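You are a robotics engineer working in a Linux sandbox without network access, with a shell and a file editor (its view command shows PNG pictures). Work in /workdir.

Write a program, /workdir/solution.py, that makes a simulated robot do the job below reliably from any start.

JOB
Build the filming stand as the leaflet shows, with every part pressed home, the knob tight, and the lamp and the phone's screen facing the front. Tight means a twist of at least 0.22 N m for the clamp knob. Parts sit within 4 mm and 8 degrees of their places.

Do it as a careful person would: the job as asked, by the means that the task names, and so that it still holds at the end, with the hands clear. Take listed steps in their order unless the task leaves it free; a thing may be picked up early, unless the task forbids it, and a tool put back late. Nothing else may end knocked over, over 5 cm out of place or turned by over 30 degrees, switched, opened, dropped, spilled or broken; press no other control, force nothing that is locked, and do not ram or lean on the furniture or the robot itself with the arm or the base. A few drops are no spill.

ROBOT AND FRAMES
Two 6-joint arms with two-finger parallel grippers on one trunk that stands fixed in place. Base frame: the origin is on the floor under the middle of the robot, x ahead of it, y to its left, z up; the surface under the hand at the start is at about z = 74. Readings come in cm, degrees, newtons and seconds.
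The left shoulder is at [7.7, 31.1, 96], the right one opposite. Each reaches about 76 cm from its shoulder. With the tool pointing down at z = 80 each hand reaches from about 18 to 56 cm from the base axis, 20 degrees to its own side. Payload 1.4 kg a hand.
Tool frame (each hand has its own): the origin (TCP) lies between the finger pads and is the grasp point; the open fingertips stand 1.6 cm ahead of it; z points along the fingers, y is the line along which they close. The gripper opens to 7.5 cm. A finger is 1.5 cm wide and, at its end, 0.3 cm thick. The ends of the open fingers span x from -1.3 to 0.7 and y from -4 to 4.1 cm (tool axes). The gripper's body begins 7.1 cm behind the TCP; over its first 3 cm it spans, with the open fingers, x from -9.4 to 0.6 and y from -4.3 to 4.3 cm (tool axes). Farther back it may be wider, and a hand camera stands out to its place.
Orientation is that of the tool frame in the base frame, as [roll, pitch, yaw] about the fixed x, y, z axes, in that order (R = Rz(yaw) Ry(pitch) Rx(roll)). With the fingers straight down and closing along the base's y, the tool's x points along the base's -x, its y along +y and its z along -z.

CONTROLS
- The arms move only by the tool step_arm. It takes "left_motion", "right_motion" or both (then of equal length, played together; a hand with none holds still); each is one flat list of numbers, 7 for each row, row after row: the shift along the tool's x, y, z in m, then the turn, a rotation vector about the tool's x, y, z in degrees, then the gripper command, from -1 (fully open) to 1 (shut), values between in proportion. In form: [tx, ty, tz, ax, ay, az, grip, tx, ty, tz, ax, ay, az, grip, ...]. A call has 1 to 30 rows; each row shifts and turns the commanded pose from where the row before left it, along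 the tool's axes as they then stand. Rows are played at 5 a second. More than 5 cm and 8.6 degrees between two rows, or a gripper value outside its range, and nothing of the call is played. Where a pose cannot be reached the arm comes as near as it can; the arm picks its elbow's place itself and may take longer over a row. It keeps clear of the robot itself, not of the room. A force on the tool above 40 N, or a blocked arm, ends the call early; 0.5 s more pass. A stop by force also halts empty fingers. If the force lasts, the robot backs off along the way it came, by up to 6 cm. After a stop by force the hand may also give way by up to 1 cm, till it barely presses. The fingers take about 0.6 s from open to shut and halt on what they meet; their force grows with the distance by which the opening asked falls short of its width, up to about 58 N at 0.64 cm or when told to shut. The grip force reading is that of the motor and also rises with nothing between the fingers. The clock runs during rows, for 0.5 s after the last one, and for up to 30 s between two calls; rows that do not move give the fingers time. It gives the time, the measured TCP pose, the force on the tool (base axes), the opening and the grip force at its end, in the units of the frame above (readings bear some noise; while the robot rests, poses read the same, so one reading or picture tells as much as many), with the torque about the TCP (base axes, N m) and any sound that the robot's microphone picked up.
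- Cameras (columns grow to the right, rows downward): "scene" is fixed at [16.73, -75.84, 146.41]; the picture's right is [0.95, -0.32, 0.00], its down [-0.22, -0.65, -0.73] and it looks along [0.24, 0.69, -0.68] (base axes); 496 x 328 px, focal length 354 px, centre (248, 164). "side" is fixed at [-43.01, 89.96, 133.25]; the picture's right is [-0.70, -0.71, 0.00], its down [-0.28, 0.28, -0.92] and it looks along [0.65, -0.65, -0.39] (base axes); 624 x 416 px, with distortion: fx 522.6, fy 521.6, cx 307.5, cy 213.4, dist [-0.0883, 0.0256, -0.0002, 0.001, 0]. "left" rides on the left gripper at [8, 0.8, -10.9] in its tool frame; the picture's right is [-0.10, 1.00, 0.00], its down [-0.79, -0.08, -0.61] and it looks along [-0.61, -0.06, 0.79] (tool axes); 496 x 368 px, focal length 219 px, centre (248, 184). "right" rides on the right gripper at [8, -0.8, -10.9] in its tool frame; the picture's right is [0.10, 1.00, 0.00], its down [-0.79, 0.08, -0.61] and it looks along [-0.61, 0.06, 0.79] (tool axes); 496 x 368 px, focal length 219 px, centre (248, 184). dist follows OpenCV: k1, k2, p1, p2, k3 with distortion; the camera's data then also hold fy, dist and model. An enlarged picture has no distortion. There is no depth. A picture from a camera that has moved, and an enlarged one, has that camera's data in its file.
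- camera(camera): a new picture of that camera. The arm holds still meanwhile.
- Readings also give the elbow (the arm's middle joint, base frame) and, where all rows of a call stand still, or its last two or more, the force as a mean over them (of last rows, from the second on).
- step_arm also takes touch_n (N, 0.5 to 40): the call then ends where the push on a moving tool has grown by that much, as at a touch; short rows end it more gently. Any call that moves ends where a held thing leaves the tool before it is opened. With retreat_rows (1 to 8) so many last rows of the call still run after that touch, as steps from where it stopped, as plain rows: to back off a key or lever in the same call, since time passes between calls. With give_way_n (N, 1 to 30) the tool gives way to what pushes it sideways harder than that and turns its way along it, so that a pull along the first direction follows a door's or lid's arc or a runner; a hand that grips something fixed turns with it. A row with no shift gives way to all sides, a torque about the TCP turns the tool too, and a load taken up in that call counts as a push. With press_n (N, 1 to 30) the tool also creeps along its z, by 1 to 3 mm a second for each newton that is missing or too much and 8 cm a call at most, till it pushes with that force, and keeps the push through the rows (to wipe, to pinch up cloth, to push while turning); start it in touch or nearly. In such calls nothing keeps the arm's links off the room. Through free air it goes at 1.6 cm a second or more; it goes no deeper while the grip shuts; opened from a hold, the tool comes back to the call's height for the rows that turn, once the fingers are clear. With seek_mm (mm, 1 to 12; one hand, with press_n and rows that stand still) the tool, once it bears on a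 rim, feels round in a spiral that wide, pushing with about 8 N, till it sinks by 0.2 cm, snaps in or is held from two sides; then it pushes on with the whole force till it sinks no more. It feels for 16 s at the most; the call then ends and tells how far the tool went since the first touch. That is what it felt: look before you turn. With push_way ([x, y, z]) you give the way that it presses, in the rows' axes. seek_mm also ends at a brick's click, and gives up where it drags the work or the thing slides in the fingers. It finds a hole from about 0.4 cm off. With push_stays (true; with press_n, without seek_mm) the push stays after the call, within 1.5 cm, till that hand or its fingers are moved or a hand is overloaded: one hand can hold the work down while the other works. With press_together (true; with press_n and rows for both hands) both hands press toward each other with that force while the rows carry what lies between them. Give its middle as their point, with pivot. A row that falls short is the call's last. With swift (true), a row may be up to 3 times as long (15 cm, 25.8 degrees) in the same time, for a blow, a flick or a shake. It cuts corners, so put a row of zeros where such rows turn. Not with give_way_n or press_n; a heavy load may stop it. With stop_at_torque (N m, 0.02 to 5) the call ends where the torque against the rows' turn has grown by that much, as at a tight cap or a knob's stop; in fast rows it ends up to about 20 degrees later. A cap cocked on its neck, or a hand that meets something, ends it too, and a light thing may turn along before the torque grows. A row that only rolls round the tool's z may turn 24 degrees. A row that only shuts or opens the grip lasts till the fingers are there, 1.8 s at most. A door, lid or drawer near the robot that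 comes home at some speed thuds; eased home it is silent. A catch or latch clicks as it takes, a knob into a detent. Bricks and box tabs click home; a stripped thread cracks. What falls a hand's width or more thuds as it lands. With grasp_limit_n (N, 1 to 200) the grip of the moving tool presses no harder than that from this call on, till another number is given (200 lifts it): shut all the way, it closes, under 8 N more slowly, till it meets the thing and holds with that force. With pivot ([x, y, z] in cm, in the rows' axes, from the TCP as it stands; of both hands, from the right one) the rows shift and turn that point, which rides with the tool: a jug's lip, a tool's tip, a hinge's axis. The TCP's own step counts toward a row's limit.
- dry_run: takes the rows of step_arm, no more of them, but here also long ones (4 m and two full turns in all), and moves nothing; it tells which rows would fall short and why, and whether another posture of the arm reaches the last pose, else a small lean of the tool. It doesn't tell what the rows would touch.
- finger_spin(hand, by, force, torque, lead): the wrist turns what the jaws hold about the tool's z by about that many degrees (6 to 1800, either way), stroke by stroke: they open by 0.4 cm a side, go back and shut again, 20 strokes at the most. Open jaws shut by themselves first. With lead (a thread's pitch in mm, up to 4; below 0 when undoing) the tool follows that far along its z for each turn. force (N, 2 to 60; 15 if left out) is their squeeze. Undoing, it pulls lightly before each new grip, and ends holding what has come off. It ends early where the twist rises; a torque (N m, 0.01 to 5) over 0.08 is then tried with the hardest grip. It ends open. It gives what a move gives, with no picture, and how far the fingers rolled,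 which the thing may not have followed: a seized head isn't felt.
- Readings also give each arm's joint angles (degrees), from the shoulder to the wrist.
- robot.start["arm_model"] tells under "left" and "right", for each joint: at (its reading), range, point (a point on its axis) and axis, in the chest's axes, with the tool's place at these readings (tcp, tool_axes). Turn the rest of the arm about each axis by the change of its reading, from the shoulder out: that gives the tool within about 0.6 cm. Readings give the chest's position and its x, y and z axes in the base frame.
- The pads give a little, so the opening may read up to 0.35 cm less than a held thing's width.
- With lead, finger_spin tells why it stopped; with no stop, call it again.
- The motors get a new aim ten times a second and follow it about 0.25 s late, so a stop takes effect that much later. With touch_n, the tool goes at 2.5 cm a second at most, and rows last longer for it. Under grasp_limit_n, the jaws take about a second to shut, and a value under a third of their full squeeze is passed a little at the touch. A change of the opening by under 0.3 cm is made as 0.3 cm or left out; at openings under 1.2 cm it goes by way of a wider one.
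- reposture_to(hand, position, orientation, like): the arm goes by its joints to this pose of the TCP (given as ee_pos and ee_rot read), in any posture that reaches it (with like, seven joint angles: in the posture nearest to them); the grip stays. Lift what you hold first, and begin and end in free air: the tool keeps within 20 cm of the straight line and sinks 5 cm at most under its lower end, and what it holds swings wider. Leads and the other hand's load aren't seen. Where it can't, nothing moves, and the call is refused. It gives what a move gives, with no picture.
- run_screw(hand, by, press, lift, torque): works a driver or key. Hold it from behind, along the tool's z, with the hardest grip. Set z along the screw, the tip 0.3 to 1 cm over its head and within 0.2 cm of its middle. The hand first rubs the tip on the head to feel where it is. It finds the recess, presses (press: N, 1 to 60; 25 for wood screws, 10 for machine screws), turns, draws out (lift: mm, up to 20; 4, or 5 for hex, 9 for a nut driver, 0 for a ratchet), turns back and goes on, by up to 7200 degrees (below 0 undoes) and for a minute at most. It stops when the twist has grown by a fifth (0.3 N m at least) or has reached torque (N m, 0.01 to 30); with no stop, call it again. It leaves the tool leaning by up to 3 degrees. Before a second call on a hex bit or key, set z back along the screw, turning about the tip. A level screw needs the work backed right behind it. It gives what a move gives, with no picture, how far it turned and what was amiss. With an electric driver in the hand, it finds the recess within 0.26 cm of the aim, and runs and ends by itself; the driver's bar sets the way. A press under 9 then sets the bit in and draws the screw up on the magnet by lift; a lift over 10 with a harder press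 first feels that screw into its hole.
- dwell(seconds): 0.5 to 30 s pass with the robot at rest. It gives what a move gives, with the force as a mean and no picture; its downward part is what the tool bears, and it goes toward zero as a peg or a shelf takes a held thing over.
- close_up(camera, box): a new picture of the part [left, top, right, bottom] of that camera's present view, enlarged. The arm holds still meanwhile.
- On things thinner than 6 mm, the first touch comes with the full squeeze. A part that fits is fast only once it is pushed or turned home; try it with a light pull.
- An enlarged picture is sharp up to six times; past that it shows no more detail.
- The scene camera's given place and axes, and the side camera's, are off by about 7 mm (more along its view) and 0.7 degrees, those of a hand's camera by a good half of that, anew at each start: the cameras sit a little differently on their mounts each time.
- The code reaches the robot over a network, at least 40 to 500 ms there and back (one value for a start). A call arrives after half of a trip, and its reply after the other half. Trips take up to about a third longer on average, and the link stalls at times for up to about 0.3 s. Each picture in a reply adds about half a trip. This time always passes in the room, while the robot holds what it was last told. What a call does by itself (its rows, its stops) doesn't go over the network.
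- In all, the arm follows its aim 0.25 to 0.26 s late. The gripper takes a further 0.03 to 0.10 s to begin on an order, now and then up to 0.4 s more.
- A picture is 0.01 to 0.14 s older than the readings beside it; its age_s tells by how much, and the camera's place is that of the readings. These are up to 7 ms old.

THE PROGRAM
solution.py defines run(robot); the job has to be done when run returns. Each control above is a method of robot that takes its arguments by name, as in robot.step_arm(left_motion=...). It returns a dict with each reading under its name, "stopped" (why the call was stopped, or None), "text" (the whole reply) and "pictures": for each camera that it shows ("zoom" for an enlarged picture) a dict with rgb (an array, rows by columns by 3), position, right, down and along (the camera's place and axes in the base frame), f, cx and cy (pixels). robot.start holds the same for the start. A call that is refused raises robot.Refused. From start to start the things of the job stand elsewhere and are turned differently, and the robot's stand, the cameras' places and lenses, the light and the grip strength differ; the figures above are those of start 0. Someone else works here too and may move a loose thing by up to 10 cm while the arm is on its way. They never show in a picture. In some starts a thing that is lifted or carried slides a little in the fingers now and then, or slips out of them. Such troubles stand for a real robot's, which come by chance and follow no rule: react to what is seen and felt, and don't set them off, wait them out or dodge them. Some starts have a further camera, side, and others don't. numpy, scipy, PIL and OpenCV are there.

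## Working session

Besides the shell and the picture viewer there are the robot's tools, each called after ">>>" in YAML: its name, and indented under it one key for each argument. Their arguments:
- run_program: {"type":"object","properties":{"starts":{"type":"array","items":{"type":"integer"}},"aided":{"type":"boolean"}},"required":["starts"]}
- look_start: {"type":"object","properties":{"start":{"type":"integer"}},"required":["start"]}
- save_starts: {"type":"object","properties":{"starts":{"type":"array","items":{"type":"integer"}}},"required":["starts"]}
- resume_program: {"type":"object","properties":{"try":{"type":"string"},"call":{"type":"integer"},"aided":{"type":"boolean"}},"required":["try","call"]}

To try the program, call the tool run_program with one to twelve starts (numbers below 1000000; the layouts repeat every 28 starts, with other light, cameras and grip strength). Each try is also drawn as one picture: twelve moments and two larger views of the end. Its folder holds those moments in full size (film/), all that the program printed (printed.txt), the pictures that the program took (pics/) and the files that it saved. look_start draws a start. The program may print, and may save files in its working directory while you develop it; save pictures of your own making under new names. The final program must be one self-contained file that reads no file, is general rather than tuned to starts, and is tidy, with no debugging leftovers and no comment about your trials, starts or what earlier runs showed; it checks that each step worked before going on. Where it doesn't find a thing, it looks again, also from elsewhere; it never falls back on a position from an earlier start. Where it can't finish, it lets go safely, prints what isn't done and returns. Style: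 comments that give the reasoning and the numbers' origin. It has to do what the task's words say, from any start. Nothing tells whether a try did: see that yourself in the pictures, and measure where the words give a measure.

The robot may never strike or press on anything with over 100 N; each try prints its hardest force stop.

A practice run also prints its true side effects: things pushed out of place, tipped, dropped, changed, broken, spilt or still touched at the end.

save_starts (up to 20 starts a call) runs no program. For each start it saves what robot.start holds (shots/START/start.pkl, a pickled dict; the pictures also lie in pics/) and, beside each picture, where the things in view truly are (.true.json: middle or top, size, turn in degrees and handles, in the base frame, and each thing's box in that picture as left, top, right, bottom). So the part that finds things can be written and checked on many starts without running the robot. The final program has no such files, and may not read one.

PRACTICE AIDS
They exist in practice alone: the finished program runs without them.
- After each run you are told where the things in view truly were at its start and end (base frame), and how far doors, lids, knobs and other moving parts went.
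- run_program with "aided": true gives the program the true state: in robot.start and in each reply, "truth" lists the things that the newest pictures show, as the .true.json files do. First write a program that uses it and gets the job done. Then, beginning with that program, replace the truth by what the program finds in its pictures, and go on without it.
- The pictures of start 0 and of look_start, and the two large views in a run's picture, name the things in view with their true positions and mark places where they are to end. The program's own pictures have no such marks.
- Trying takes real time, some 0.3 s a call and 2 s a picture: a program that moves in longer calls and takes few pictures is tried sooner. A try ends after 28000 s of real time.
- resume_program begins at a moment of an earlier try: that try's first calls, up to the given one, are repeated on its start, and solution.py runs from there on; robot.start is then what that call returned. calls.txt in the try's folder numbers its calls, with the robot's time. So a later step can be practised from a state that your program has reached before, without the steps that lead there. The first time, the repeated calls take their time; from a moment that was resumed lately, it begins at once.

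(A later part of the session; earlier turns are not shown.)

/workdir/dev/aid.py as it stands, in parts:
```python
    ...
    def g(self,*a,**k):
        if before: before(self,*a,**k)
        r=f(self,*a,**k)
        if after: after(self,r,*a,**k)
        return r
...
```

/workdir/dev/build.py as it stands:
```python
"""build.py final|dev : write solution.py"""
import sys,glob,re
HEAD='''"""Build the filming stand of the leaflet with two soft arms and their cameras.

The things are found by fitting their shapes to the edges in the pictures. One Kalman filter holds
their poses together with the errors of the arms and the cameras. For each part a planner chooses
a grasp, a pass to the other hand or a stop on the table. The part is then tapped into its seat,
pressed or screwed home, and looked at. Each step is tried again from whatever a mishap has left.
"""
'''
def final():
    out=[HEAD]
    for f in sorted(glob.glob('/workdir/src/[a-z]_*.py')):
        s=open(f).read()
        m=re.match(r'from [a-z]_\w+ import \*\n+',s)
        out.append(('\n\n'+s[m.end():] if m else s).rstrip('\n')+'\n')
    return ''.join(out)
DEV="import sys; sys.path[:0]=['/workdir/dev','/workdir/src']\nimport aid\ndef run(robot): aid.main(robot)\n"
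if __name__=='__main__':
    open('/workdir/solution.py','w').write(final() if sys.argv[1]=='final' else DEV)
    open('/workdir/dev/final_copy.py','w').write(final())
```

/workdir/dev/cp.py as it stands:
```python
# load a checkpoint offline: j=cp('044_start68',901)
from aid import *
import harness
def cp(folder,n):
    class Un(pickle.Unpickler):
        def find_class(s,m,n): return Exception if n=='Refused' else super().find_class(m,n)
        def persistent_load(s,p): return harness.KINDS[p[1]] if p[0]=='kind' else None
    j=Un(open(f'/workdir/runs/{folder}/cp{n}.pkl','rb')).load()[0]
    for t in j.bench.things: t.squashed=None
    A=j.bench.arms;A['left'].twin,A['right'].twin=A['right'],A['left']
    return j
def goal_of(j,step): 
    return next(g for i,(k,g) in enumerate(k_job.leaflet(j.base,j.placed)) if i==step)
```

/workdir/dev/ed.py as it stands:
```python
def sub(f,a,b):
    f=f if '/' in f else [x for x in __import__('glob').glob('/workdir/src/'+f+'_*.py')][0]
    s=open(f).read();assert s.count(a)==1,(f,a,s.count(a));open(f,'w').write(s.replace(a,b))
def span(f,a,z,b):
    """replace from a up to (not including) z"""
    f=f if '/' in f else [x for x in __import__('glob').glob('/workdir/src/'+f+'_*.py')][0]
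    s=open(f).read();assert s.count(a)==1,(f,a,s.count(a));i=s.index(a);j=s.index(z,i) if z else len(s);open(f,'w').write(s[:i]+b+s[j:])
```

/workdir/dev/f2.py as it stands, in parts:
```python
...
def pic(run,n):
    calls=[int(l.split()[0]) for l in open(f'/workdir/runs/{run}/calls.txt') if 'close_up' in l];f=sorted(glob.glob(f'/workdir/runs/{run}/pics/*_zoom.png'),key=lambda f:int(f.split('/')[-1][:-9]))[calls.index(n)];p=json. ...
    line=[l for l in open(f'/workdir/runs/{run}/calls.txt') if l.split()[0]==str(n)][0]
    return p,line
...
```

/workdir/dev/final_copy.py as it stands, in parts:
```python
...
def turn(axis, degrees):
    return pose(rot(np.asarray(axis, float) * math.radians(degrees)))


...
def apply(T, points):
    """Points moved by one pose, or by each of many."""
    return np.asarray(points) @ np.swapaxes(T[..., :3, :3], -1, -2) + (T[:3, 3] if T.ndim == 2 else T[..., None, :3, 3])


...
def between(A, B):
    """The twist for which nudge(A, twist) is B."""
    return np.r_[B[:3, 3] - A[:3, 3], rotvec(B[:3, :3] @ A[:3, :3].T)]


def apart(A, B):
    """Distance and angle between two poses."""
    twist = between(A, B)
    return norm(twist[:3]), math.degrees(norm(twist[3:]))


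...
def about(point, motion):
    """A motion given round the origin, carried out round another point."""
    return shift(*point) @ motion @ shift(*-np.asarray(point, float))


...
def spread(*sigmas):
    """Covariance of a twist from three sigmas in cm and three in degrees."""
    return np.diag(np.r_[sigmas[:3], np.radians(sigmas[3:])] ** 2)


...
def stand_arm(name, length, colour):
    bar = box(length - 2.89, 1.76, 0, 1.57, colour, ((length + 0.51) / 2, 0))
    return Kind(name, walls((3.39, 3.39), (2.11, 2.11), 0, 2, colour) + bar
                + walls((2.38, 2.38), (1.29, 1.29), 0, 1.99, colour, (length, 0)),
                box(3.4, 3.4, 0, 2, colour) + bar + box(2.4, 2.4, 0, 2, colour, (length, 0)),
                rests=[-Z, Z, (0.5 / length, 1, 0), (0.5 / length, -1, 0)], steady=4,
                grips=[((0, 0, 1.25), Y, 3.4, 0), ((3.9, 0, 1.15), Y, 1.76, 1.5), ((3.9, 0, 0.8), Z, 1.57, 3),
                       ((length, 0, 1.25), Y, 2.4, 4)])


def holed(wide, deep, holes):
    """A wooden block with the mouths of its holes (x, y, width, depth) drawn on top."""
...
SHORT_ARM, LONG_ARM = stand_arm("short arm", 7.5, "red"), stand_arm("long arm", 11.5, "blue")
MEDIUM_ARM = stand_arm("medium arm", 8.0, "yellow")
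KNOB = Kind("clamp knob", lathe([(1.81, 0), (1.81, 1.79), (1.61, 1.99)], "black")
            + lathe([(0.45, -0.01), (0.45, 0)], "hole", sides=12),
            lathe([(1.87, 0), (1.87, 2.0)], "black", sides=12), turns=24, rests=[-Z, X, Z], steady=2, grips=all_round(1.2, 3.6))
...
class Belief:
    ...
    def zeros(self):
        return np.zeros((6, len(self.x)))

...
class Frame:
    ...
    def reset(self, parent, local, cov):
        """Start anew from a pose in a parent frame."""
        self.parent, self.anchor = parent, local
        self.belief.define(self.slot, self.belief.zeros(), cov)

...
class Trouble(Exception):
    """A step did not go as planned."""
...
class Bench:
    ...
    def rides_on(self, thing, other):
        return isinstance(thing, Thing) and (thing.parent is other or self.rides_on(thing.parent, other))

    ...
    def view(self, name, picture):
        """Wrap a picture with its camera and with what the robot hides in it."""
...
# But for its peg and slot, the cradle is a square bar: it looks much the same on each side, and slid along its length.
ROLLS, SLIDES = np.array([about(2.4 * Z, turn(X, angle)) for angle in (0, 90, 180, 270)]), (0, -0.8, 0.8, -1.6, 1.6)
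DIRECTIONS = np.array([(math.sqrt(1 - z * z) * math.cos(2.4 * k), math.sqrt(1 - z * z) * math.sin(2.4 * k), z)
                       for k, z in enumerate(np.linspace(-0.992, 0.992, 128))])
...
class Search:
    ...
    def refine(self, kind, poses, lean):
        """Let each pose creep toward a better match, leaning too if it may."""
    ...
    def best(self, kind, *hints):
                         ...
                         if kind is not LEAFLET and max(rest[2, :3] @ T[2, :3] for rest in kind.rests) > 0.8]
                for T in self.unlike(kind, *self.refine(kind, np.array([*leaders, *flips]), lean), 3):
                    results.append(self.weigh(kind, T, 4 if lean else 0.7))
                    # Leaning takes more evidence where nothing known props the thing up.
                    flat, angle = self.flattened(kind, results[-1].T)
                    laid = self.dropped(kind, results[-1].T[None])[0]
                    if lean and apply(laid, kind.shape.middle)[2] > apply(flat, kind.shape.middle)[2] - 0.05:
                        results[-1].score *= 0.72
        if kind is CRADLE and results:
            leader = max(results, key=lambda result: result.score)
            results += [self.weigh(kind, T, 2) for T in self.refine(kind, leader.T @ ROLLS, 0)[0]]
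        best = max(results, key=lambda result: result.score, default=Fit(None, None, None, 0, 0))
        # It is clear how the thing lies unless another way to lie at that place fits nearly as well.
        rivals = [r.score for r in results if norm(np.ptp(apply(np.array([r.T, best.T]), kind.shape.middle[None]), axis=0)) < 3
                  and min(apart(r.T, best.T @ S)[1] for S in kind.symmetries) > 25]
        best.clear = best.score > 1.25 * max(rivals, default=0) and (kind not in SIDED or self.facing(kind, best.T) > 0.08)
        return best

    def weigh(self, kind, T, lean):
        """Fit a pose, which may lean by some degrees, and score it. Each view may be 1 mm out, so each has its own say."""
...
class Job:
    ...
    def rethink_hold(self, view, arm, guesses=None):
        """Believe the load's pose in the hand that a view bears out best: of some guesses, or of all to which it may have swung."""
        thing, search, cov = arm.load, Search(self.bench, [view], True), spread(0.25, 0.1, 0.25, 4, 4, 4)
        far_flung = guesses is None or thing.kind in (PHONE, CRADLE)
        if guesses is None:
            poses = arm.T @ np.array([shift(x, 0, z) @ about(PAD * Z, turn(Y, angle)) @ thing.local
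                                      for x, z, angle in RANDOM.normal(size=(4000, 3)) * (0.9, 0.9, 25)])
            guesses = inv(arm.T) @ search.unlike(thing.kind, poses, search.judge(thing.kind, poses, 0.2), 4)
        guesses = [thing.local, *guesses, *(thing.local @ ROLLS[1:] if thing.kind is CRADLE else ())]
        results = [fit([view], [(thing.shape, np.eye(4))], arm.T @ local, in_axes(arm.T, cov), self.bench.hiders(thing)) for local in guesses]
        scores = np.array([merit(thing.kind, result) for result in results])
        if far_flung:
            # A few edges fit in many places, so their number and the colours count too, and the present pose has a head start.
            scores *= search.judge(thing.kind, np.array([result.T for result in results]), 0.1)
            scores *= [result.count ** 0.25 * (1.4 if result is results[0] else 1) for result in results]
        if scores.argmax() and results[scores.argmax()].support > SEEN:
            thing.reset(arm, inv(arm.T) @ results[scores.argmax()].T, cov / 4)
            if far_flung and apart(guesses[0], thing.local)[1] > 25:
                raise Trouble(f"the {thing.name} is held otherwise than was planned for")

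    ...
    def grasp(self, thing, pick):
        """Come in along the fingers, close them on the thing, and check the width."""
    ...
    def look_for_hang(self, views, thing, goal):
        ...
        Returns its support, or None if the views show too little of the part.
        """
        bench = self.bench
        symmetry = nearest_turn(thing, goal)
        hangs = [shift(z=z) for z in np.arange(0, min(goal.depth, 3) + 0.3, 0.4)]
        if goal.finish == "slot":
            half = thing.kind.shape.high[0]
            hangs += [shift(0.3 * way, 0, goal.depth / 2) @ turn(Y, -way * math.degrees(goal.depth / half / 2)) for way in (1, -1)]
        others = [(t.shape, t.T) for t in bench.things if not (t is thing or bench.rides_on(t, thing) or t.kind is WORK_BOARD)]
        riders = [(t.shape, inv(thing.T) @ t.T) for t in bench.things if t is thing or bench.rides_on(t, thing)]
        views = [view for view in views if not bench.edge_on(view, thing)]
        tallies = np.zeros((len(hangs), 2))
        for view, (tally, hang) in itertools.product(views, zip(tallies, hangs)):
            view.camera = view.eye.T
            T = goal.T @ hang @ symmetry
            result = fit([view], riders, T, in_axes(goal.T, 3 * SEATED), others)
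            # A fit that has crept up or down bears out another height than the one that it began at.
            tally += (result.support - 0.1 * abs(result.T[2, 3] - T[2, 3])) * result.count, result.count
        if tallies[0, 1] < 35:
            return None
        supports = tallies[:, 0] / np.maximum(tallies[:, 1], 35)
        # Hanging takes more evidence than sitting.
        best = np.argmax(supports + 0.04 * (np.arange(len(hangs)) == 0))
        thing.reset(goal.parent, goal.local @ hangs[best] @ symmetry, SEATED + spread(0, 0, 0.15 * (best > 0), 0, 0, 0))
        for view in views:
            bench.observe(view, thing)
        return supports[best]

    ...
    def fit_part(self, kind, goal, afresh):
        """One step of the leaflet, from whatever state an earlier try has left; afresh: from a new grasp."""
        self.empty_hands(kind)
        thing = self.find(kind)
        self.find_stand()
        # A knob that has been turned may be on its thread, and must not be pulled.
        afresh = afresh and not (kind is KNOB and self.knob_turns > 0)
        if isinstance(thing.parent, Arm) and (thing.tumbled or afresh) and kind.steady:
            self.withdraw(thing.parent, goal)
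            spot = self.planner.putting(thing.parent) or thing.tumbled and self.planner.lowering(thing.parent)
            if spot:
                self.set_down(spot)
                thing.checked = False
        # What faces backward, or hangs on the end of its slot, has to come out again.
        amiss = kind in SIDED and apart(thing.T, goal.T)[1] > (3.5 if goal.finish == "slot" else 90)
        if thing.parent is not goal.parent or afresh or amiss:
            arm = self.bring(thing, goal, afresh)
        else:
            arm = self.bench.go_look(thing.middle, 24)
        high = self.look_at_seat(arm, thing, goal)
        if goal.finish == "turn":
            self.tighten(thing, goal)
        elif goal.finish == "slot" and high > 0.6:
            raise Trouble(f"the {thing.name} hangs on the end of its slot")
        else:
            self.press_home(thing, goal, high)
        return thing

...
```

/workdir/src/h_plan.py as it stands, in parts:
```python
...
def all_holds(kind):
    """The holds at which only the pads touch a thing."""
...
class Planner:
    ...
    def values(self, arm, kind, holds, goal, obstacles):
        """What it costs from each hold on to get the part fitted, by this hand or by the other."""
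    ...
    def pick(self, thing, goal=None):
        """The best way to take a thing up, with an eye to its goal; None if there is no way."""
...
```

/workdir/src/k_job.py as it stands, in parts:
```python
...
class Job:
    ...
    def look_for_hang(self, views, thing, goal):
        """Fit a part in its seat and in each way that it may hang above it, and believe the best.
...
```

```bash
cd /workdir; for r in runs/062_start22*; do echo $r; ls $r | head -5 | tr '\n' ' '; done; grep -h -A4 "across>" runs/062_start224/printed.txt | head -30 | cut -c1-200
```

```text
runs/062_start224
calls.txt cp1045.pkl cp110.pkl cp139.pkl cp213.pkl runs/062_start225
calls.txt cp1021.pkl cp1093.pkl cp158.pkl cp163.pkl runs/062_start226
calls.txt cp1098.pkl cp156.pkl cp188.pkl cp264.pkl runs/062_start227
calls.txt cp1027.pkl cp1102.pkl cp1119.pkl cp1222.pkl 
```

```bash
cd /workdir; grep -n "def share" -A12 src/b_*.py; grep -n "def unhidden" -A14 src/b_*.py; grep -n "def belied" -B2 -A6 src/g_*.py; for s in 224 225 226 227; do echo == $s; grep -n -i "seat" 062_start$s/printed.txt | head -3 | cut -c1-200; done; sed -n 1,60p dev/harness.py | head -90
```

```text
38:    def share(self, kind, T):
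39-        """How much of a thing at a pose lies within the picture."""
40-        return self.holds(self.project(apply(T, kind.probes))).mean()
41-
42-    def unhidden(self, points, others):
43-        """Which points lie in the picture and behind neither the hand nor the other things."""
44-        eye = self.camera[:3, 3]
45-        seen = self.holds(self.project(points)) & ((points - eye) @ self.camera[:3, 2] > 2)
46-        for centre, radius in self.balls:
47-            seen &= ((np.linalg.norm(cross(unit(points - eye), centre - eye), axis=1) > radius)
48-                     | ((points - eye) @ (centre - eye) < (centre - eye) @ (centre - eye)))
49-        for shape, T in [(s, self.camera @ T) for s, T in self.covers] + list(others):
50-            rays = points[seen] - eye
42:    def unhidden(self, points, others):
43-        """Which points lie in the picture and behind neither the hand nor the other things."""
44-        eye = self.camera[:3, 3]
45-        seen = self.holds(self.project(points)) & ((points - eye) @ self.camera[:3, 2] > 2)
46-        for centre, radius in self.balls:
47-            seen &= ((np.linalg.norm(cross(unit(points - eye), centre - eye), axis=1) > radius)
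48-                     | ((points - eye) @ (centre - eye) < (centre - eye) @ (centre - eye)))
49-        for shape, T in [(s, self.camera @ T) for s, T in self.covers] + list(others):
50-            rays = points[seen] - eye
51-            middle = apply(T, shape.middle) - eye
52-            near = np.flatnonzero(seen)[np.linalg.norm(cross(unit(rays), middle), axis=1) < shape.reach]
53-            if len(near):
54-                back = inv(T)
55-                seen[near] = ~shape.hides(apply(back, points[near]), apply(back, eye), 0.1)
56-        return seen
12-
13-
14:def belied(result):
15-    """Whether a picture tells against a fit: enough of the thing should show, and too little of that does."""
16-    return result.count > 35 and result.support < SEEN
17-
18-
19-class Bench:
20-    def __init__(self, robot):
== 224
== 225
== 226
== 227
from offline import *
import traceback
LOG=open('log.txt','w')
def log(*a): print(*a,file=LOG,flush=True)
DEG=np.array([1,1,1,57.3,57.3,57.3])
Link.n=property(lambda s:s.robot.n);Link.truth=property(lambda s:s.robot.truth);Link.last=property(lambda s:s.robot.last)
class Proxy:
    def __init__(s,r): s._r=r;s.start=r.start;s.Refused=r.Refused;s.n=0;s.last=r.start;s.truth=r.start.get('truth');s.verbose=False
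    def __getattr__(s,name):
        f=getattr(s._r,name)
        def call(**k):
            s.n+=1
            try: r=f(**k)
            except s.Refused as e: log('  REFUSED',name,str(e)[:300]);raise
            if r.get('truth'): s.truth=r['truth']
            if 't' in r: s.last=r
            known=('t','stopped','text','pictures','truth','chest position','chest axes')
            extra={a:b for a,b in r.items() if a not in known and not any(a.endswith(e) for e in('_ee_pos','_ee_rot','_ft_force','_ft_torque','_width','_gripper_force','_joint angles','_elbow','_mean force','stops so far',"z of",'of its own'))}
            if r.get('stopped') or extra or s.verbose: log(f'  [{s.n} t={r.get("t")}]',name,{a:b for a,b in k.items() if 'motion' not in a},'stopped:',r.get('stopped'),extra)
            return r
        return call
Bench.add=lambda b,k,T,cov:(b.things.append(Thing(k,b.room,T,cov)),b.things[-1])[1]
def from_truth(bench,n):
    T=fulltruth(n%28);things={}
    for t in T:
        k=NAMES[t['name']];C=candidates(t)
        th=bench.add(k,C[0],spread(.1,.1,.05,.5,.5,1));th.cands=C;th.truthname=t['name']
    return bench.things
def disambiguate(bench,th,view):
    if len(th.cands)==1: return
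    view.camera=view.eye.T
    others=[(t.kind.shape,t.T) for t in bench.things if t is not th and t.kind is not WORK_BOARD]
    F=[fit([view],[(th.kind.shape,np.eye(4))],C,spread(.5,.5,.3,2,2,3),others) for C in th.cands]
    i=int(np.argmax([f.support for f in F]));log('  cands',th.name,[round(f.support,2) for f in F])
    th.reset(bench.room,th.cands[i],spread(.3,.3,.1,1,1,2));bench.lay(th)
    if F[i].support>.4: th.cands=[th.cands[i]]
def truth_of(robot,th):
    c=[t for t in robot.truth or [] if NAMES.get(t['name']) is th.kind]
    if not c: return None
    t=min(c,key=lambda t:norm(t['centre']-th.middle))
    return f"true {t['centre']} yaw {t['yaw']} tilt {t['tilt']} est-true {th.middle-t['centre']}"
COUNT=[0]
def patch():
    obs=Bench.observe
    def observe(self,view,thing,*a,**k):
        T0=thing.T;f=obs(self,view,thing,*a,**k)
        if not hasattr(view,'img'): view.img=None;COUNT[0]+=1;view.no=COUNT[0]
        if not thing.checked and thing.parent is self.room and not thing.tumbled: return f
        view.camera=view.eye.T
        view.img=draw(view,[(thing.shape,thing.T if f.support>=.35 else f.T)],[(t.kind.shape,t.T) for t in self.things if t is not thing and t.kind is not WORK_BOARD],img=view.img)
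        cv2.imwrite(f'o{view.no:03d}.jpg',view.img[...,::-1])
        log(f'  o{view.no} [{self.robot.n}] {thing.name} sup {f.support:.2f} n {f.count} d {between(T0,f.T)*DEG}',truth_of(self.robot,thing) or '')
        return f
    Bench.observe=observe
    st=Arm.settle
    def settle(self,T,point,allowed,*a,**k):
        e0=lever(point-self.T[:3,3])@between(self.T,T);n=self.robot.n;r=st(self,T,point,allowed,*a,**k)
        log(f'  settle {self.robot.n-n} calls: {e0*DEG} -> {lever(point-self.T[:3,3])@between(self.T,T)*DEG}');return r
    Arm.settle=settle
import os,json,d_partsgrep: 062_start224/printed.txt: No such file or directory
grep: 062_start225/printed.txt: No such file or directory
grep: 062_start226/printed.txt: No such file or directory
grep: 062_start227/printed.txt: No such file or directory
```

```bash
cd /workdir; cat l2; grep -n "def .*log\|log(" dev/harness.py | sed -n 8,40p | cut -c1-170; for s in 224 225 226 227; do echo == $s; grep -n -i "hang" runs/062_start$s/log.txt | head -16 | cut -c1-150; done
```

```text
#!/bin/bash
# l2 start [from-pattern] : condensed log
cd /workdir; d=$(ls -d runs/* | grep "start$1\$" | tail -1); echo $d; awk "/${2:-.}/{f=1} f" $d/log.txt | grep -v "${3:-^  o[0-9]\|settle\|cands\|CHECK\|^    \|aid.py}" | sed 's/  */ /g; s/\[ /[/g; s/ \]/]/g; s/\([[ -]\)0\./\1./g' | cut -c1-${4:-200}
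== 224
== 225
== 226
== 227
```

```bash
cd /workdir; sed -n 60,140p dev/harness.py | cut -c1-190; grep -n "" runs/062_start224/log.txt | awk '/STEP long arm/{f=1} f' | head -90 | tail -45 | cut -c1-130
```

```text
import os,json,d_parts
KINDS={k.name:k for k in vars(d_parts).values() if isinstance(k,Kind)}
def save(obj,robot,tag=''):
    class Pk(pickle.Pickler):
        def persistent_id(s,o):
            if isinstance(o,Kind): return ('kind',o.name)
            if isinstance(o,Proxy): return ('robot',0)
    for o in (obj,getattr(obj,'scout',obj)):
        for a in ('survey','move_base'): getattr(o,'__dict__',{}).pop(a,None)
    with open(f'cp{robot.n}.pkl','wb') as f: Pk(f).dump((obj,robot.n,robot.truth,robot.last,COUNT[0]))
    log('CHECKPOINT',robot.n,tag)
def resumed(robot):
    """state saved by an earlier try, if this is a resumed one"""
    if robot.start.get('t',9)<.5: return None
    def when(f,n): return float([l.split()[1] for l in open(f'/workdir/runs/{f}/calls.txt') if l.split()[0]==n][0])
    folder,n=min((l.split() for l in open('/workdir/resume.txt') if l.strip()),key=lambda a:abs(when(*a)-robot.start['t']));robot=Proxy(robot)
    class Un(pickle.Unpickler):
        def find_class(s,m,n): return robot.Refused if n=='Refused' else super().find_class(m,n)
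        def persistent_load(s,p): return KINDS[p[1]] if p[0]=='kind' else robot
    obj,robot.n,robot.truth,robot.last,COUNT[0]=Un(open(f'/workdir/runs/{folder}/cp{n}.pkl','rb')).load();patch()
    for t in obj.bench.things: t.squashed=None
    if not isinstance(obj.robot,Link):
        obj.robot=obj.bench.robot=Link(robot)
        for a in obj.bench.arms.values(): a.robot=obj.robot
    A=obj.bench.arms;A['left'].twin,A['right'].twin=A['right'],A['left']
    for a in A.values(): a.aim=None
    obj.__dict__.setdefault('knob_turns',0.)
    import i_search
    for t in obj.bench.all(PHONE):
        if obj.bench.loose(t) and not t.tumbled and obj.bench.all(PHONE_BLOCK): t.reset(obj.bench.all(PHONE_BLOCK)[0],i_search.PHONE_SLOT,i_search.SLOT_PLAY)
    return robot,obj
384:  o109 [379] long arm sup 0.45 n 191 d [ 0.1  -0.87 -0.31 -0.16 -0.31  0.73] 
385:  o110 [380] base sup 0.76 n 365 d [-0.02  0.    0.02  0.02  0.23  0.13] 
386:  o110 [380] base sup 0.93 n 181 d [-0.02 -0.01  0.07 -0.12 -0.1   0.09] 
387:  o110 [380] shutter remote sup 0.00 n 0 d [0. 0. 0. 0. 0. 0.] 
388:  o110 [380] column sup 0.61 n 66 d [-0.04 -0.03  0.06  0.23  0.06 -0.19] 
389:  o110 [380] sleeve sup 0.00 n 0 d [0. 0. 0. 0. 0. 0.] 
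390:  o110 [380] short arm sup 0.77 n 56 d [-0.01  0.06 -0.09 -0.05  0.09 -0.18] 
391:  o110 [380] sleeve sup 0.85 n 33 d [ 0.02  0.06 -0.09 -0.02 -0.04  0.21] 
392:  o110 [380] long arm sup 0.79 n 416 d [-0.02 -0.02  0.03 -0.13  0.13 -0.31] 
393:  settle 3 calls: [-0.02  0.09 -0.17 -0.14 -0.48 -0.95] -> [-0.05 -0.14 -0.09 -0.83 -0.26 -0.63]
394:  tap[384] aim [ 0.   -0.01] hover [0.06 0.12] land [-0.05  0.08] h -0.93 rot [0.7 0.6 0.4]
395:  [387 t=704 cpu=82] sink off [-0.01  0.02 -0.07  0.44  0.36  0.13] h -0.07
396:  o111 [390] base sup 0.68 n 433 d [ 0.1   0.06  0.09  0.19 -0.16  0.05] 
397:  o111 [390] base sup 0.76 n 305 d [ 0.04 -0.03  0.1   0.03  0.09  0.1 ] 
398:  o111 [390] shutter remote sup 0.79 n 42 d [-0.05  0.02 -0.19  0.03  0.19 -0.01] 
399:  o111 [390] column sup 0.56 n 87 d [-0.01 -0.01  0.03 -0.08 -0.   -0.06] 
400:  o111 [390] sleeve sup 0.76 n 12 d [-0.01 -0.   -0.03 -0.   -0.09  0.01] 
401:  o111 [390] short arm sup 0.77 n 107 d [ 0.02  0.    0.16  0.28 -0.03 -0.09] 
402:  o111 [390] sleeve sup 0.82 n 20 d [ 0.04  0.01 -0.01 -0.01  0.01  0.07] 
403:  o112 [391] long arm sup 0.69 n 225 d [ 0.01  0.03 -0.06  0.96 -0.12  0.07] 
404:  [391 t=706 cpu=82] left high -0.01 
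405:CHECKPOINT 391 sleeve
406:[391 t=706 cpu=82] STEP sleeve 
407:  o113 [393] sleeve sup 0.65 n 124 d [-0.02 -0.22  0.38  0.07  0.46 -0.29] 
408:  adopt sleeve 0.26 clear [32.1 44.6 75.8] tilt 1 1 views
409:[393 t=714 cpu=84] GRASP sleeve left cost 1.5 slant 1  at [32.1 44.6 75.8] grip [0.  0.  1.9]
410:  o114 [395] sleeve sup 0.77 n 349 d [ 0.1   0.   -0.   -0.36 -2.05 -0.25] 
411:  settle 3 calls: [ 0.18  0.24 -0.32 -0.08 -0.39 -0.24] -> [ 0.02  0.04 -0.19 -0.58 -0.14 -0.14]
412:  settle 4 calls: [ 0.1   0.18 -0.32 -0.22 -0.24 -0.13] -> [ 0.02  0.06 -0.04  0.43  0.2   0.28]
413:  width 3.12 want 3.2 off [-0.02 -0.05  0.04 -0.39 -0.19 -0.26]
414:  o115 [407] sleeve sup 0.84 n 305 d [ 0.03 -0.   -0.11 -0.07 -0.53  0.03] 
415:  in hand [-0.01  0.01  0.13 -0.13 -0.2  -0.02]
416:  direct 0.8
417:  o116 [409] sleeve sup 0.85 n 305 d [ 0.01 -0.01  0.    0.55  0.11  0.19] 
418:[409 t=742 cpu=84] FIT left cost 0.8 slant 0 short 0.0
419:  o117 [410] base sup 0.67 n 470 d [ 0.03  0.16 -0.04  0.11 -0.02 -0.12] 
420:  o117 [410] base sup 0.72 n 164 d [ 0.04  0.09  0.05  0.1  -0.05  0.03] 
421:  o117 [410] shutter remote sup 0.59 n 27 d [-0.02 -0.07 -0.09  0.02  0.03  0.03] 
422:  o117 [410] column sup 0.44 n 58 d [-0.    0.01  0.01 -0.16  0.03  0.  ] 
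423:  o117 [410] sleeve sup 0.00 n 0 d [0. 0. 0. 0. 0. 0.] 
424:  o117 [410] short arm sup 0.69 n 90 d [ 0.01 -0.   -0.06  0.02  0.05 -0.13] 
425:  o117 [410] sleeve sup 0.67 n 17 d [-0.03 -0.06 -0.06 -0.02 -0.05 -0.08] 
426:  o117 [410] long arm sup 0.73 n 115 d [-0.01 -0.01 -0.11  0.68 -0.04 -0.25] 
427:  o117 [410] sleeve sup 0.72 n 151 d [-0.01 -0.01 -0.01 -0.08 -0.16 -0.14] 
428:  settle 0 calls: [ 0.08 -0.07 -0.04 -0.41 -0.32 -0.52] -> [ 0.08 -0.07 -0.04 -0.41 -0.32 -0.52]
```

```bash
cd /workdir; for r in runs/06[012]_start*; do echo -n "$(basename $r): "; grep -B1 " high " $r/log.txt 2>/dev/null | grep " arm sup" | sed 's/.*\] \([a-z]\)[a-z]* arm sup \([0-9.]*\) n \([0-9]*\).*/\1 \2 \3;/' | tr '\n' ' '; echo; done; echo; for r in runs/062_start22[4567]; do echo $r; grep -B1 "<across" $r/log.txt | grep " sup " | sed 's/.*\] \(.*\) sup \([0-9.]*\) n \([0-9]*\).*/\1 \2 \3;/' | tr '\n' ' '; echo; done
```

```text
060_start216: 
060_start217: 
061_start218: s 0.75 232; l 0.85 182; m 0.82 257; 
061_start219: s 0.67 285; l 0.80 263; m 0.74 275; 
061_start220: s 0.58 255; l 0.76 193; m 0.73 284; 
061_start221: s 0.62 164; l 0.66 172; 
061_start222: s 0.65 287; l 0.54 198; m 0.70 263; 
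061_start223: s 0.64 261; l 0.73 127; m 0.72 258; 
062_start224: s 0.71 192; l 0.69 225; m 0.66 314; 
062_start225: s 0.65 225; l 0.83 174; m 0.77 291; 
062_start226: s 0.65 179; l 0.72 184; m 0.73 264; 
062_start227: s 0.75 200; l 0.82 76; m 0.82 243; 

runs/062_start224
sleeve 0.89 44; clamp knob 0.83 20; phone 0.85 236; phone 0.82 151; windscreen 0.74 64; 
runs/062_start225
phone 0.81 243; phone 0.80 148; windscreen 0.71 67; 
runs/062_start226
phone 0.81 210; phone 0.80 142; windscreen 0.92 46; 
runs/062_start227
sleeve 0.68 138; long arm 0.25 290; long arm 0.43 292; 
```

```bash
cd /workdir; cat > dev/e_.py <<'E'
from ed import *
sub('d','''                       ((length, 0, 1.25), Y, 2.4, 4)])
''','''                       ((length, 0, 1.25), Y, 2.4, 4)]
                # Lying crosswise at the end of a hand's reach, it can only be taken by a corner of its hub.
                + [((0, y, z), X, 3.4, 5.5) for y in (-1.6, 1.6) for z in (-0.2, 2.2)])
''')
sub('d','''MEDIUM_ARM = stand_arm("medium arm", 8.0, "yellow")
''','''MEDIUM_ARM = stand_arm("medium arm", 8.0, "yellow")
STAND_ARMS = (SHORT_ARM, LONG_ARM, MEDIUM_ARM)
''')
sub('i','''ROLLS, SLIDES = np.array([about(2.4 * Z, turn(X, angle)) for angle in (0, 90, 180, 270)]), (0, -0.8, 0.8, -1.6, 1.6)
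''','''# With its bar out of sight, an arm is a square ring, which looks the same after each quarter turn.
ALIKE = {CRADLE: np.array([about(2.4 * Z, turn(X, angle)) for angle in (90, 180, 270)]),
         **dict.fromkeys(STAND_ARMS, np.array([turn(Z, angle) for angle in (90, 180, 270)]))}
SLIDES = (0, -0.8, 0.8, -1.6, 1.6)
''')
sub('i','''        if kind is CRADLE and results:
            leader = max(results, key=lambda result: result.score)
            results += [self.weigh(kind, T, 2) for T in self.refine(kind, leader.T @ ROLLS, 0)[0]]
''','''        leader = max(results, key=lambda result: result.score, default=None)
        if leader and (kind is CRADLE or kind in ALIKE and hints):
            results += [self.weigh(kind, T, 2) for T in self.refine(kind, np.array([leader.T, *leader.T @ ALIKE[kind]]), 0)[0]]
''')
sub('k','''        guesses = [thing.local, *guesses, *(thing.local @ ROLLS[1:] if thing.kind is CRADLE else ())]
''','''        guesses = [thing.local, *guesses, *(thing.local @ ALIKE[thing.kind] if far_flung and thing.kind in ALIKE else ())]
''')
sub('k','''        others = [(t.shape, t.T) for t in bench.things if not (t is thing or bench.rides_on(t, thing) or t.kind is WORK_BOARD)]
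''','''        # An arm's hub alone has some 80 edge points in a picture, and does not tell which way the bar points.
        least, turned = (120, list(ALIKE[thing.kind])) if thing.kind in STAND_ARMS else (35, [])
        hangs += turned
        others = [(t.shape, t.T) for t in bench.things if not (t is thing or bench.rides_on(t, thing) or t.kind is WORK_BOARD)]
''')
sub('k','''        if tallies[0, 1] < 35:
            return None
        supports = tallies[:, 0] / np.maximum(tallies[:, 1], 35)
        # Hanging takes more evidence than sitting.
        best = np.argmax(supports + 0.04 * (np.arange(len(hangs)) == 0))
''','''        if tallies[0, 1] < least:
            return None
        supports = tallies[:, 0] / np.maximum(tallies[:, 1], least)
        # Hanging takes more evidence than sitting, and being turned more still.
        best = np.argmax(supports + np.r_[0.04, np.zeros(len(hangs) - len(turned) - 1), np.full(len(turned), -0.15)])
''')
sub('k','''        # What faces backward, or hangs on the end of its slot, has to come out again.
        amiss = kind in SIDED and apart(thing.T, goal.T)[1] > (3.5 if goal.finish == "slot" else 90)
        if thing.parent is not goal.parent or afresh or amiss:
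''','''        # What faces the wrong way, or hangs on the end of its slot, has to come out again.
        allowed = 3.5 if goal.finish == "slot" else 45 if kind in SIDED or kind in STAND_ARMS else 360
        if thing.parent is not goal.parent or afresh or apart(thing.T, goal.T)[1] > allowed:
''')
sub('k','''        elif goal.finish == "slot" and high > 0.6:
''','''        elif apart(thing.T, goal.T)[1] > max(allowed, 45):
            raise Trouble(f"the {thing.name} points the wrong way")
        elif goal.finish == "slot" and high > 0.6:
''')
E
./py dev/e_.py; grep -n "ROLLS" src/*.py dev/*.py | cut -c1-120; grep -n "class Fit" -A10 src/b_*.py
cat > dev/g2.py <<'E'
from cp import *
import h_plan, d_parts, time
from h_plan import *
j=cp('062_start227',488)
K=[t for t in j.bench.things if t.kind.name=='long arm'][0]
goal=goal_of(j,5)
H=all_holds(K.kind)
print(len(H),[int((np.abs(apply(H.poses,PAD*Z[None])[:,0]-g[0]).max(1)<0.01).sum()) for g in K.kind.grips])
T0=K.T
for L in (np.eye(4), about(np.array([0,0,1.]),turn(X,180))):
    K.reset(j.bench.room,T0@L,spread(.1,.1,.1,1,1,1))
    p=j.planner.pick(K,goal)
    if p: print(' cost',round(p.cost,1),'ease',round(p.ease,1),p.arm.side,p.skewed,'at',apply(p.grasp,PAD*Z).round(2),'y',p.grasp[:3,1].round(2),'z',p.grasp[:3,2].round(2))
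E
./py dev/g2.py; grep -n "long arm\|Trying\|CHECK\|across" runs/062_start227/log.txt | awk -F: '$1>0' | awk '/CHECKPOINT 553/{f=1} f' | head -40 | cut -c1-150
```

```text
dev/e_.py:11:sub('i','''ROLLS, SLIDES = np.array([about(2.4 * Z, turn(X, angle)) for angle in (0, 90, 180, 270)]), (0, -
dev/e_.py:19:            results += [self.weigh(kind, T, 2) for T in self.refine(kind, leader.T @ ROLLS, 0)[0]]
dev/e_.py:24:sub('k','''        guesses = [thing.local, *guesses, *(thing.local @ ROLLS[1:] if thing.kind is CRADLE else
dev/f6.py:17:        R=[F(T) for T in best.T@ROLLS]
dev/final_copy.py:1929:ROLLS, SLIDES = np.array([about(2.4 * Z, turn(X, angle)) for angle in (0, 90, 180, 270)]), (0, -0
dev/final_copy.py:2224:            results += [self.weigh(kind, T, 2) for T in self.refine(kind, leader.T @ ROLLS, 0)[0]
dev/final_copy.py:2601:        guesses = [thing.local, *guesses, *(thing.local @ ROLLS[1:] if thing.kind is CRADLE else 
127:class Fit:
128-    """A fitted pose, with its covariance, the pictures' share of the information, and its support.
129-
130-    crosswise: the support of those edges alone that tell where it is along its own x.
131-    """
132-
133-    def __init__(self, T, cov, information, support, count, crosswise=0.0):
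134-        self.T, self.cov, self.information, self.support, self.count = T, cov, information, support, count
135-        self.crosswise = crosswise
136-        self.score, self.clear, self.witness = 0.0, False, None  # set by a search
137-
479 [111, 58, 52, 102, 21, 57, 21, 57]
 cost 9.2 ease 1.6 left False at [ 0.  -1.6  2.2] y [-1.  0.  0.] z [ 0.    0.57 -0.82]
 cost 14.7 ease 2.0 left False at [ 0.  -1.6 -0.2] y [-1.  0.  0.] z [-0.   -0.71  0.71]
428:CHECKPOINT 553 long arm
429:[553 t=1123 cpu=134] STEP long arm 
430:  adopt long arm 0.14 clear [75.9 21.  75. ] tilt 1 1 views
431:  adopt long arm 0.23 clear [79.9 27.8 75. ] tilt 0 2 views
432:  adopt long arm 0.27 clear [79.9 27.8 75. ] tilt 0 3 views
433:[559 t=1137 cpu=140] GRASP long arm left cost 11.3 slant 48 skew at [79.9 27.8 75. ] grip [-1.28  0.03  2.24]
434:  o141 [561] long arm sup 0.80 n 200 d [-0.2  -0.1  -0.09 -0.07  0.92 -0.18] 
438:  rethink long arm left [-0.27 -0.04 -0.1  -1.17  4.37  1.82] pad [-0.85  0.07  1.19]
439:  o142 [573] long arm sup 0.77 n 83 d [ 0.   -0.01  0.   -0.03 -0.02 -0.33] 
442:  o143 [576] long arm sup 0.76 n 170 d [-0.04  0.14  0.02 -0.03 -0.09 -0.63] 
451:  o144 [577] long arm sup 0.68 n 56 d [ 0.01 -0.21 -0.06  0.21  0.17 -0.47] 
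461:  o145 [592] long arm sup 0.62 n 35 d [ 0.02 -0.29 -0.03 -0.14  0.04 -0.47] 
470:  o146 [601] long arm sup 0.15 n 292 d [ 0.03 -0.07  0.07  0.22  0.13  0.43] 
478:  o147 [602] long arm sup 0.24 n 51 d [ 0.09 -0.21  0.08 -0.13 -0.35  0.5 ] 
487:  o148 [611] long arm sup 0.76 n 74 d [ 0.01 -0.22 -0.04  0.41  0.15 -0.43] 
488:  across>
496:  o149 [614] long arm sup 0.25 n 290 d [-0.02  0.01 -0.06  0.08  0.09 -1.43] 
497:  rethink long arm right [0. 0. 0. 0. 0. 0.] pad [-1.05  0.09  1.23]
498:  o149 [614] long arm sup 0.25 n 290 d [-0.02  0.01 -0.06  0.08  0.09 -1.41] 
499:  <across off [ 0.29 -0.69  7.6  -2.93 -0.57 -1.55]
508:  o150 [623] long arm sup 0.17 n 286 d [0.1  0.01 0.04 0.09 0.09 0.77] 
516:  o151 [624] long arm sup 0.23 n 53 d [ 0.12 -0.22  0.06 -0.09 -0.2   0.61] 
524:  o152 [625] long arm sup 0.75 n 108 d [ 0.03 -0.32 -0.03  0.17  0.13 -0.24] 
541:  o153 [658] long arm sup 0.68 n 34 d [-0.01  0.11  0.02  0.04  0.38  0.6 ] 
542:  across>
550:  o154 [661] long arm sup 0.43 n 292 d [ 0.16 -0.76 -0.13 -2.17 -0.13 -0.24] 
551:  <across off [ 0.51 -1.64  7.51 -5.3  -1.3  -0.9 ]
560:  o155 [670] long arm sup 0.17 n 273 d [ 0.02 -0.08  0.06 -0.48  0.64  0.2 ] 
568:  o156 [671] long arm sup 0.38 n 60 d [-0.03 -0.17  0.07 -0.57  0.2  -0.42] 
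576:  o157 [672] long arm sup 0.89 n 37 d [ 0.04 -0.48  0.14 -4.92  0.57 -0.33] 
597:  o159 [719] long arm sup 0.82 n 76 d [ 0.04 -0.05  0.06 -0.79 -2.34  0.35] 
599:CHECKPOINT 719 sleeve
620:  o164 [737] long arm sup 0.30 n 244 d [ 0.02 -0.01 -0.03 -0.02 -0.13  0.03] 
631:  o165 [740] long arm sup 0.35 n 191 d [ 0.04 -0.01 -0.05  0.17 -0.18 -0.01] 
641:  o166 [743] long arm sup 0.14 n 297 d [ 0.46 -0.45 -0.25  0.09 -0.    0.54] 
650:  o167 [744] long arm sup 0.37 n 334 d [-0.1  -0.2  -0.14 -0.36  0.06 -0.65] 
659:  o168 [745] long arm sup 0.52 n 147 d [ 0.03 -0.01 -0.03  0.05 -0.16  0.2 ] 
671:  o169 [751] long arm sup 0.44 n 135 d [ 0.09 -0.03 -0.03  0.08  0.21  0.01] 
674:CHECKPOINT 752 medium arm
693:  o174 [762] long arm sup 0.07 n 131 d [ 0.04 -0.03 -0.07  0.03  0.01  0.02] 
```

```bash
cd /workdir; cat dev/f2.py | head -30; sed -n 1,25p dev/f7.py
```

```text
from cp import *
import re,glob,json
def pic(run,n):
    calls=[int(l.split()[0]) for l in open(f'/workdir/runs/{run}/calls.txt') if 'close_up' in l];f=sorted(glob.glob(f'/workdir/runs/{run}/pics/*_zoom.png'),key=lambda f:int(f.split('/')[-1][:-9]))[calls.index(n)];p=json.load(open(f[:-3]+'json'));p['rgb']=cv2.imread(f)[...,::-1].copy()
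    line=[l for l in open(f'/workdir/runs/{run}/calls.txt') if l.split()[0]==str(n)][0]
    return p,line
def lamp_views(run):
    L=open(f'runs/{run}/log.txt').read()
    m=re.search(r'\[(\d+) t=\d+ cpu=\d+\] STEP lamp',L);n=int(m.group(1))
    g=int(re.search(r'\[(\d+) t=\d+ cpu=\d+\] GRASP',L[m.end():]).group(1))
    calls=[int(l.split()[0]) for l in open(f'/workdir/runs/{run}/calls.txt') if 'close_up' in l]
    return n,[c for c in calls if n<c<=g]
if __name__=='__main__':
  for run in sys.argv[1:]:
    run=glob.glob(f'runs/05[79]_start{run}')[0].split('/')[1]
    n,calls=lamp_views(run);j=cp(run,n);b=j.bench;lamp=b.all(LAMP)[0];views=[]
    for c in calls[:3]:
        p,line=pic(run,c)
        side=min(SIDES,key=lambda s:abs(p['position'][1]-(30 if s=='left' else -30))) if 'left' not in line and 'right' not in line else 'left' if 'left' in line else 'right'
        v=b.view(side,p);v.balls=[];v.covers=v.covers[list(b.arms).index(side):][:1];b.keep(v)
        if v.share(LAMP,lamp.T)<.5 or v.f<330: continue
        views.append(v);b.observe(v,lamp,NUDGE,least=.5);res=j.scout.look_for(lamp,views)
    s=Search(b,views);T=lamp.T
    pts=np.array([(x,1.0,z) for x in np.linspace(-2.2,2.2,15) for z in np.linspace(3,5.6,9)])
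    print(run,'facing %.2f'%s.facing(LAMP,T),'score %.2f'%res.score,res.clear)
    for clue in s.clues:
        for side in (1,-1):
            P=apply(T,pts*(1,side,1));sq=side*T[:3,1]@unit(clue.view.camera[:3,3]-P.mean(0))
            if sq>.15:
                h=clue.hsv[clue.at(clue.view.project(P))].astype(float)
from f5 import *
run='061_start221';j=cp(run,500);b=j.bench;th=j.find(SLEEVE);print(th.parent.name if hasattr(th.parent,'name') else th.parent,th.middle)
calls=[int(l.split()[0]) for l in open(f'/workdir/runs/{run}/calls.txt') if 'close_up' in l]
views=[];out=[]
for c in [c for c in calls if 500<c<515][:2]:
    p,_=pic(run,c)
    best=None
    for side in SIDES:
        j2=cp(run,500);v=j2.bench.view(side,p);v.balls=[];v.covers=v.covers[list(b.arms).index(side):][:1]
        f=j2.bench.observe(v,j2.base,None,j2.built[1:]);best=max(best or (0,''),(f.support,side))
    side=best[1];v=b.view(side,p);v.balls=[];v.covers=v.covers[list(b.arms).index(side):][:1];b.keep(v);views.append(v);print(c,best)
    b.observe(v,j.base,None,j.built[1:])
    known=b.things;b.things=[t for t in known if t is not th];s=Search(b,views,True)
    t0=time.time();N=4000;tw=RANDOM.normal(size=(N,6))*(.6,.6,.7,.25,.25,.25)
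    P=np.array([about(th.middle,nudge(np.eye(4),t))@th.T for t in tw])
    R=[s.weigh(SLEEVE,T,5) for T in s.unlike(SLEEVE,P,s.judge(SLEEVE,P,.2),6)]
    b.things=known
    for r in R: print('  %.2f sup %.2f n %d'%(r.score,r.support,r.count),between(th.T,r.T)*DEG)
    r=max(R,key=lambda r:r.score);print(time.time()-t0)
    for v in views:
        v.camera=v.eye.T;out.append(cv2.resize(draw(v,[(SLEEVE.shape,r.T)],[(t.shape,t.T) for t in j.built]),(496,368)))
cv2.imwrite('v/a.png',np.hstack(out)[...,::-1])
```

```bash
cd /workdir; (./py dev/kin.py 3 > /tmp/k3.txt 2>&1 &) ; ./py dev/kin.py 4 2>&1 | tail -4 | cut -c1-250; sleep 3; tail -4 /tmp/k3.txt | cut -c1-250
```

```text
4 L put L put L L |shut R |colu R L |slee L |shor L |slee L |long L |slee L |medi L |clam L stroke40 |crad R |lamp R* put R L |micr R* L L |phon R |wind R L 48s
3 L put L put R put L L L |shut R |colu R L |slee L |shor L |slee L |long L |slee L |medi L |clam L stroke40 |crad R L |lamp R L |micr R L L |phon R |wind R L 35s
```

```bash
cd /workdir; cat > dev/g3.py <<'E'
from f2 import *
import k_job
for run in ['062_start227','062_start224','062_start225','061_start223','061_start222']:
    L=open(f'runs/{run}/log.txt').read()
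    for m in re.finditer(r'\[(\d+)\] (\w+ arm) sup .*\n.*\] (left|right) high.*\nCHECKPOINT (\d+)',L):
        n,name,side,c=int(m.group(1)),m.group(2),m.group(3),int(m.group(4))
        j=cp(run,c);b=j.bench
        th,goal=[(t,g) for t,g in j.done.values() if t.kind.name==name][0]
        p,line=pic(run,n);v=b.view(side,p)
        s=j.look_for_hang([v],th,goal)
        print(run,name,side,s,between(goal.T,th.T).round(2))
E
./py dev/g3.py 2>&1 | tail -20 | cut -c1-200
```

```text
062_start227 short arm left 0.749350156525085 [-0.03 -0.    0.   -0.02 -0.   -0.01]
062_start227 long arm left None [ 0.03 -0.02  0.05 -0.01 -0.04  0.01]
062_start227 medium arm left 0.8248170782446441 [-0.01  0.02  0.01  0.01 -0.03  0.  ]
062_start224 short arm left 0.7245430809636536 [-0.02 -0.01 -0.02 -0.03  0.   -0.01]
062_start224 long arm left 0.7113131538389065 [ 0.01  0.02 -0.01  0.02 -0.    0.  ]
062_start224 medium arm left 0.7492853151330443 [-0.    0.    0.14  0.02 -0.02 -0.01]
062_start225 short arm left 0.6328684344201136 [-0.01  0.03 -0.04  0.01  0.   -0.  ]
062_start225 long arm left 0.817251963556493 [-0.03  0.    0.04  0.03  0.   -0.  ]
062_start225 medium arm left 0.7584592944316632 [ 0.01 -0.04  0.04  0.   -0.03 -0.01]
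061_start223 short arm left 0.7391942802862626 [-0.02  0.01  0.02 -0.01 -0.   -0.  ]
061_start223 long arm left None [-0.04 -0.01 -0.01  0.03  0.02  0.01]
061_start223 medium arm left 0.7247512206475968 [ 0.01 -0.06  0.03 -0.   -0.02 -0.  ]
061_start222 short arm left 0.6469188598865409 [ 0.05  0.01  0.03 -0.03 -0.   -0.  ]
061_start222 long arm left 0.5613449533130139 [-0.02  0.   -0.01  0.03 -0.    0.01]
061_start222 medium arm left 0.701734156778207 [ 0.02 -0.03  0.02 -0.   -0.02  0.  ]
```

```bash
cd /workdir; cp -r src /tmp/src_bak8; ./py dev/build.py final; ./py -m pyflakes solution.py 2>&1 | head; awk 'length>140' solution.py | wc -l; ./py dev/build.py dev; cat solution.py
```

```text
python3.13: No module named pyflakes
1
import sys; sys.path[:0]=['/workdir/dev','/workdir/src']
import aid
def run(robot): aid.main(robot)
```

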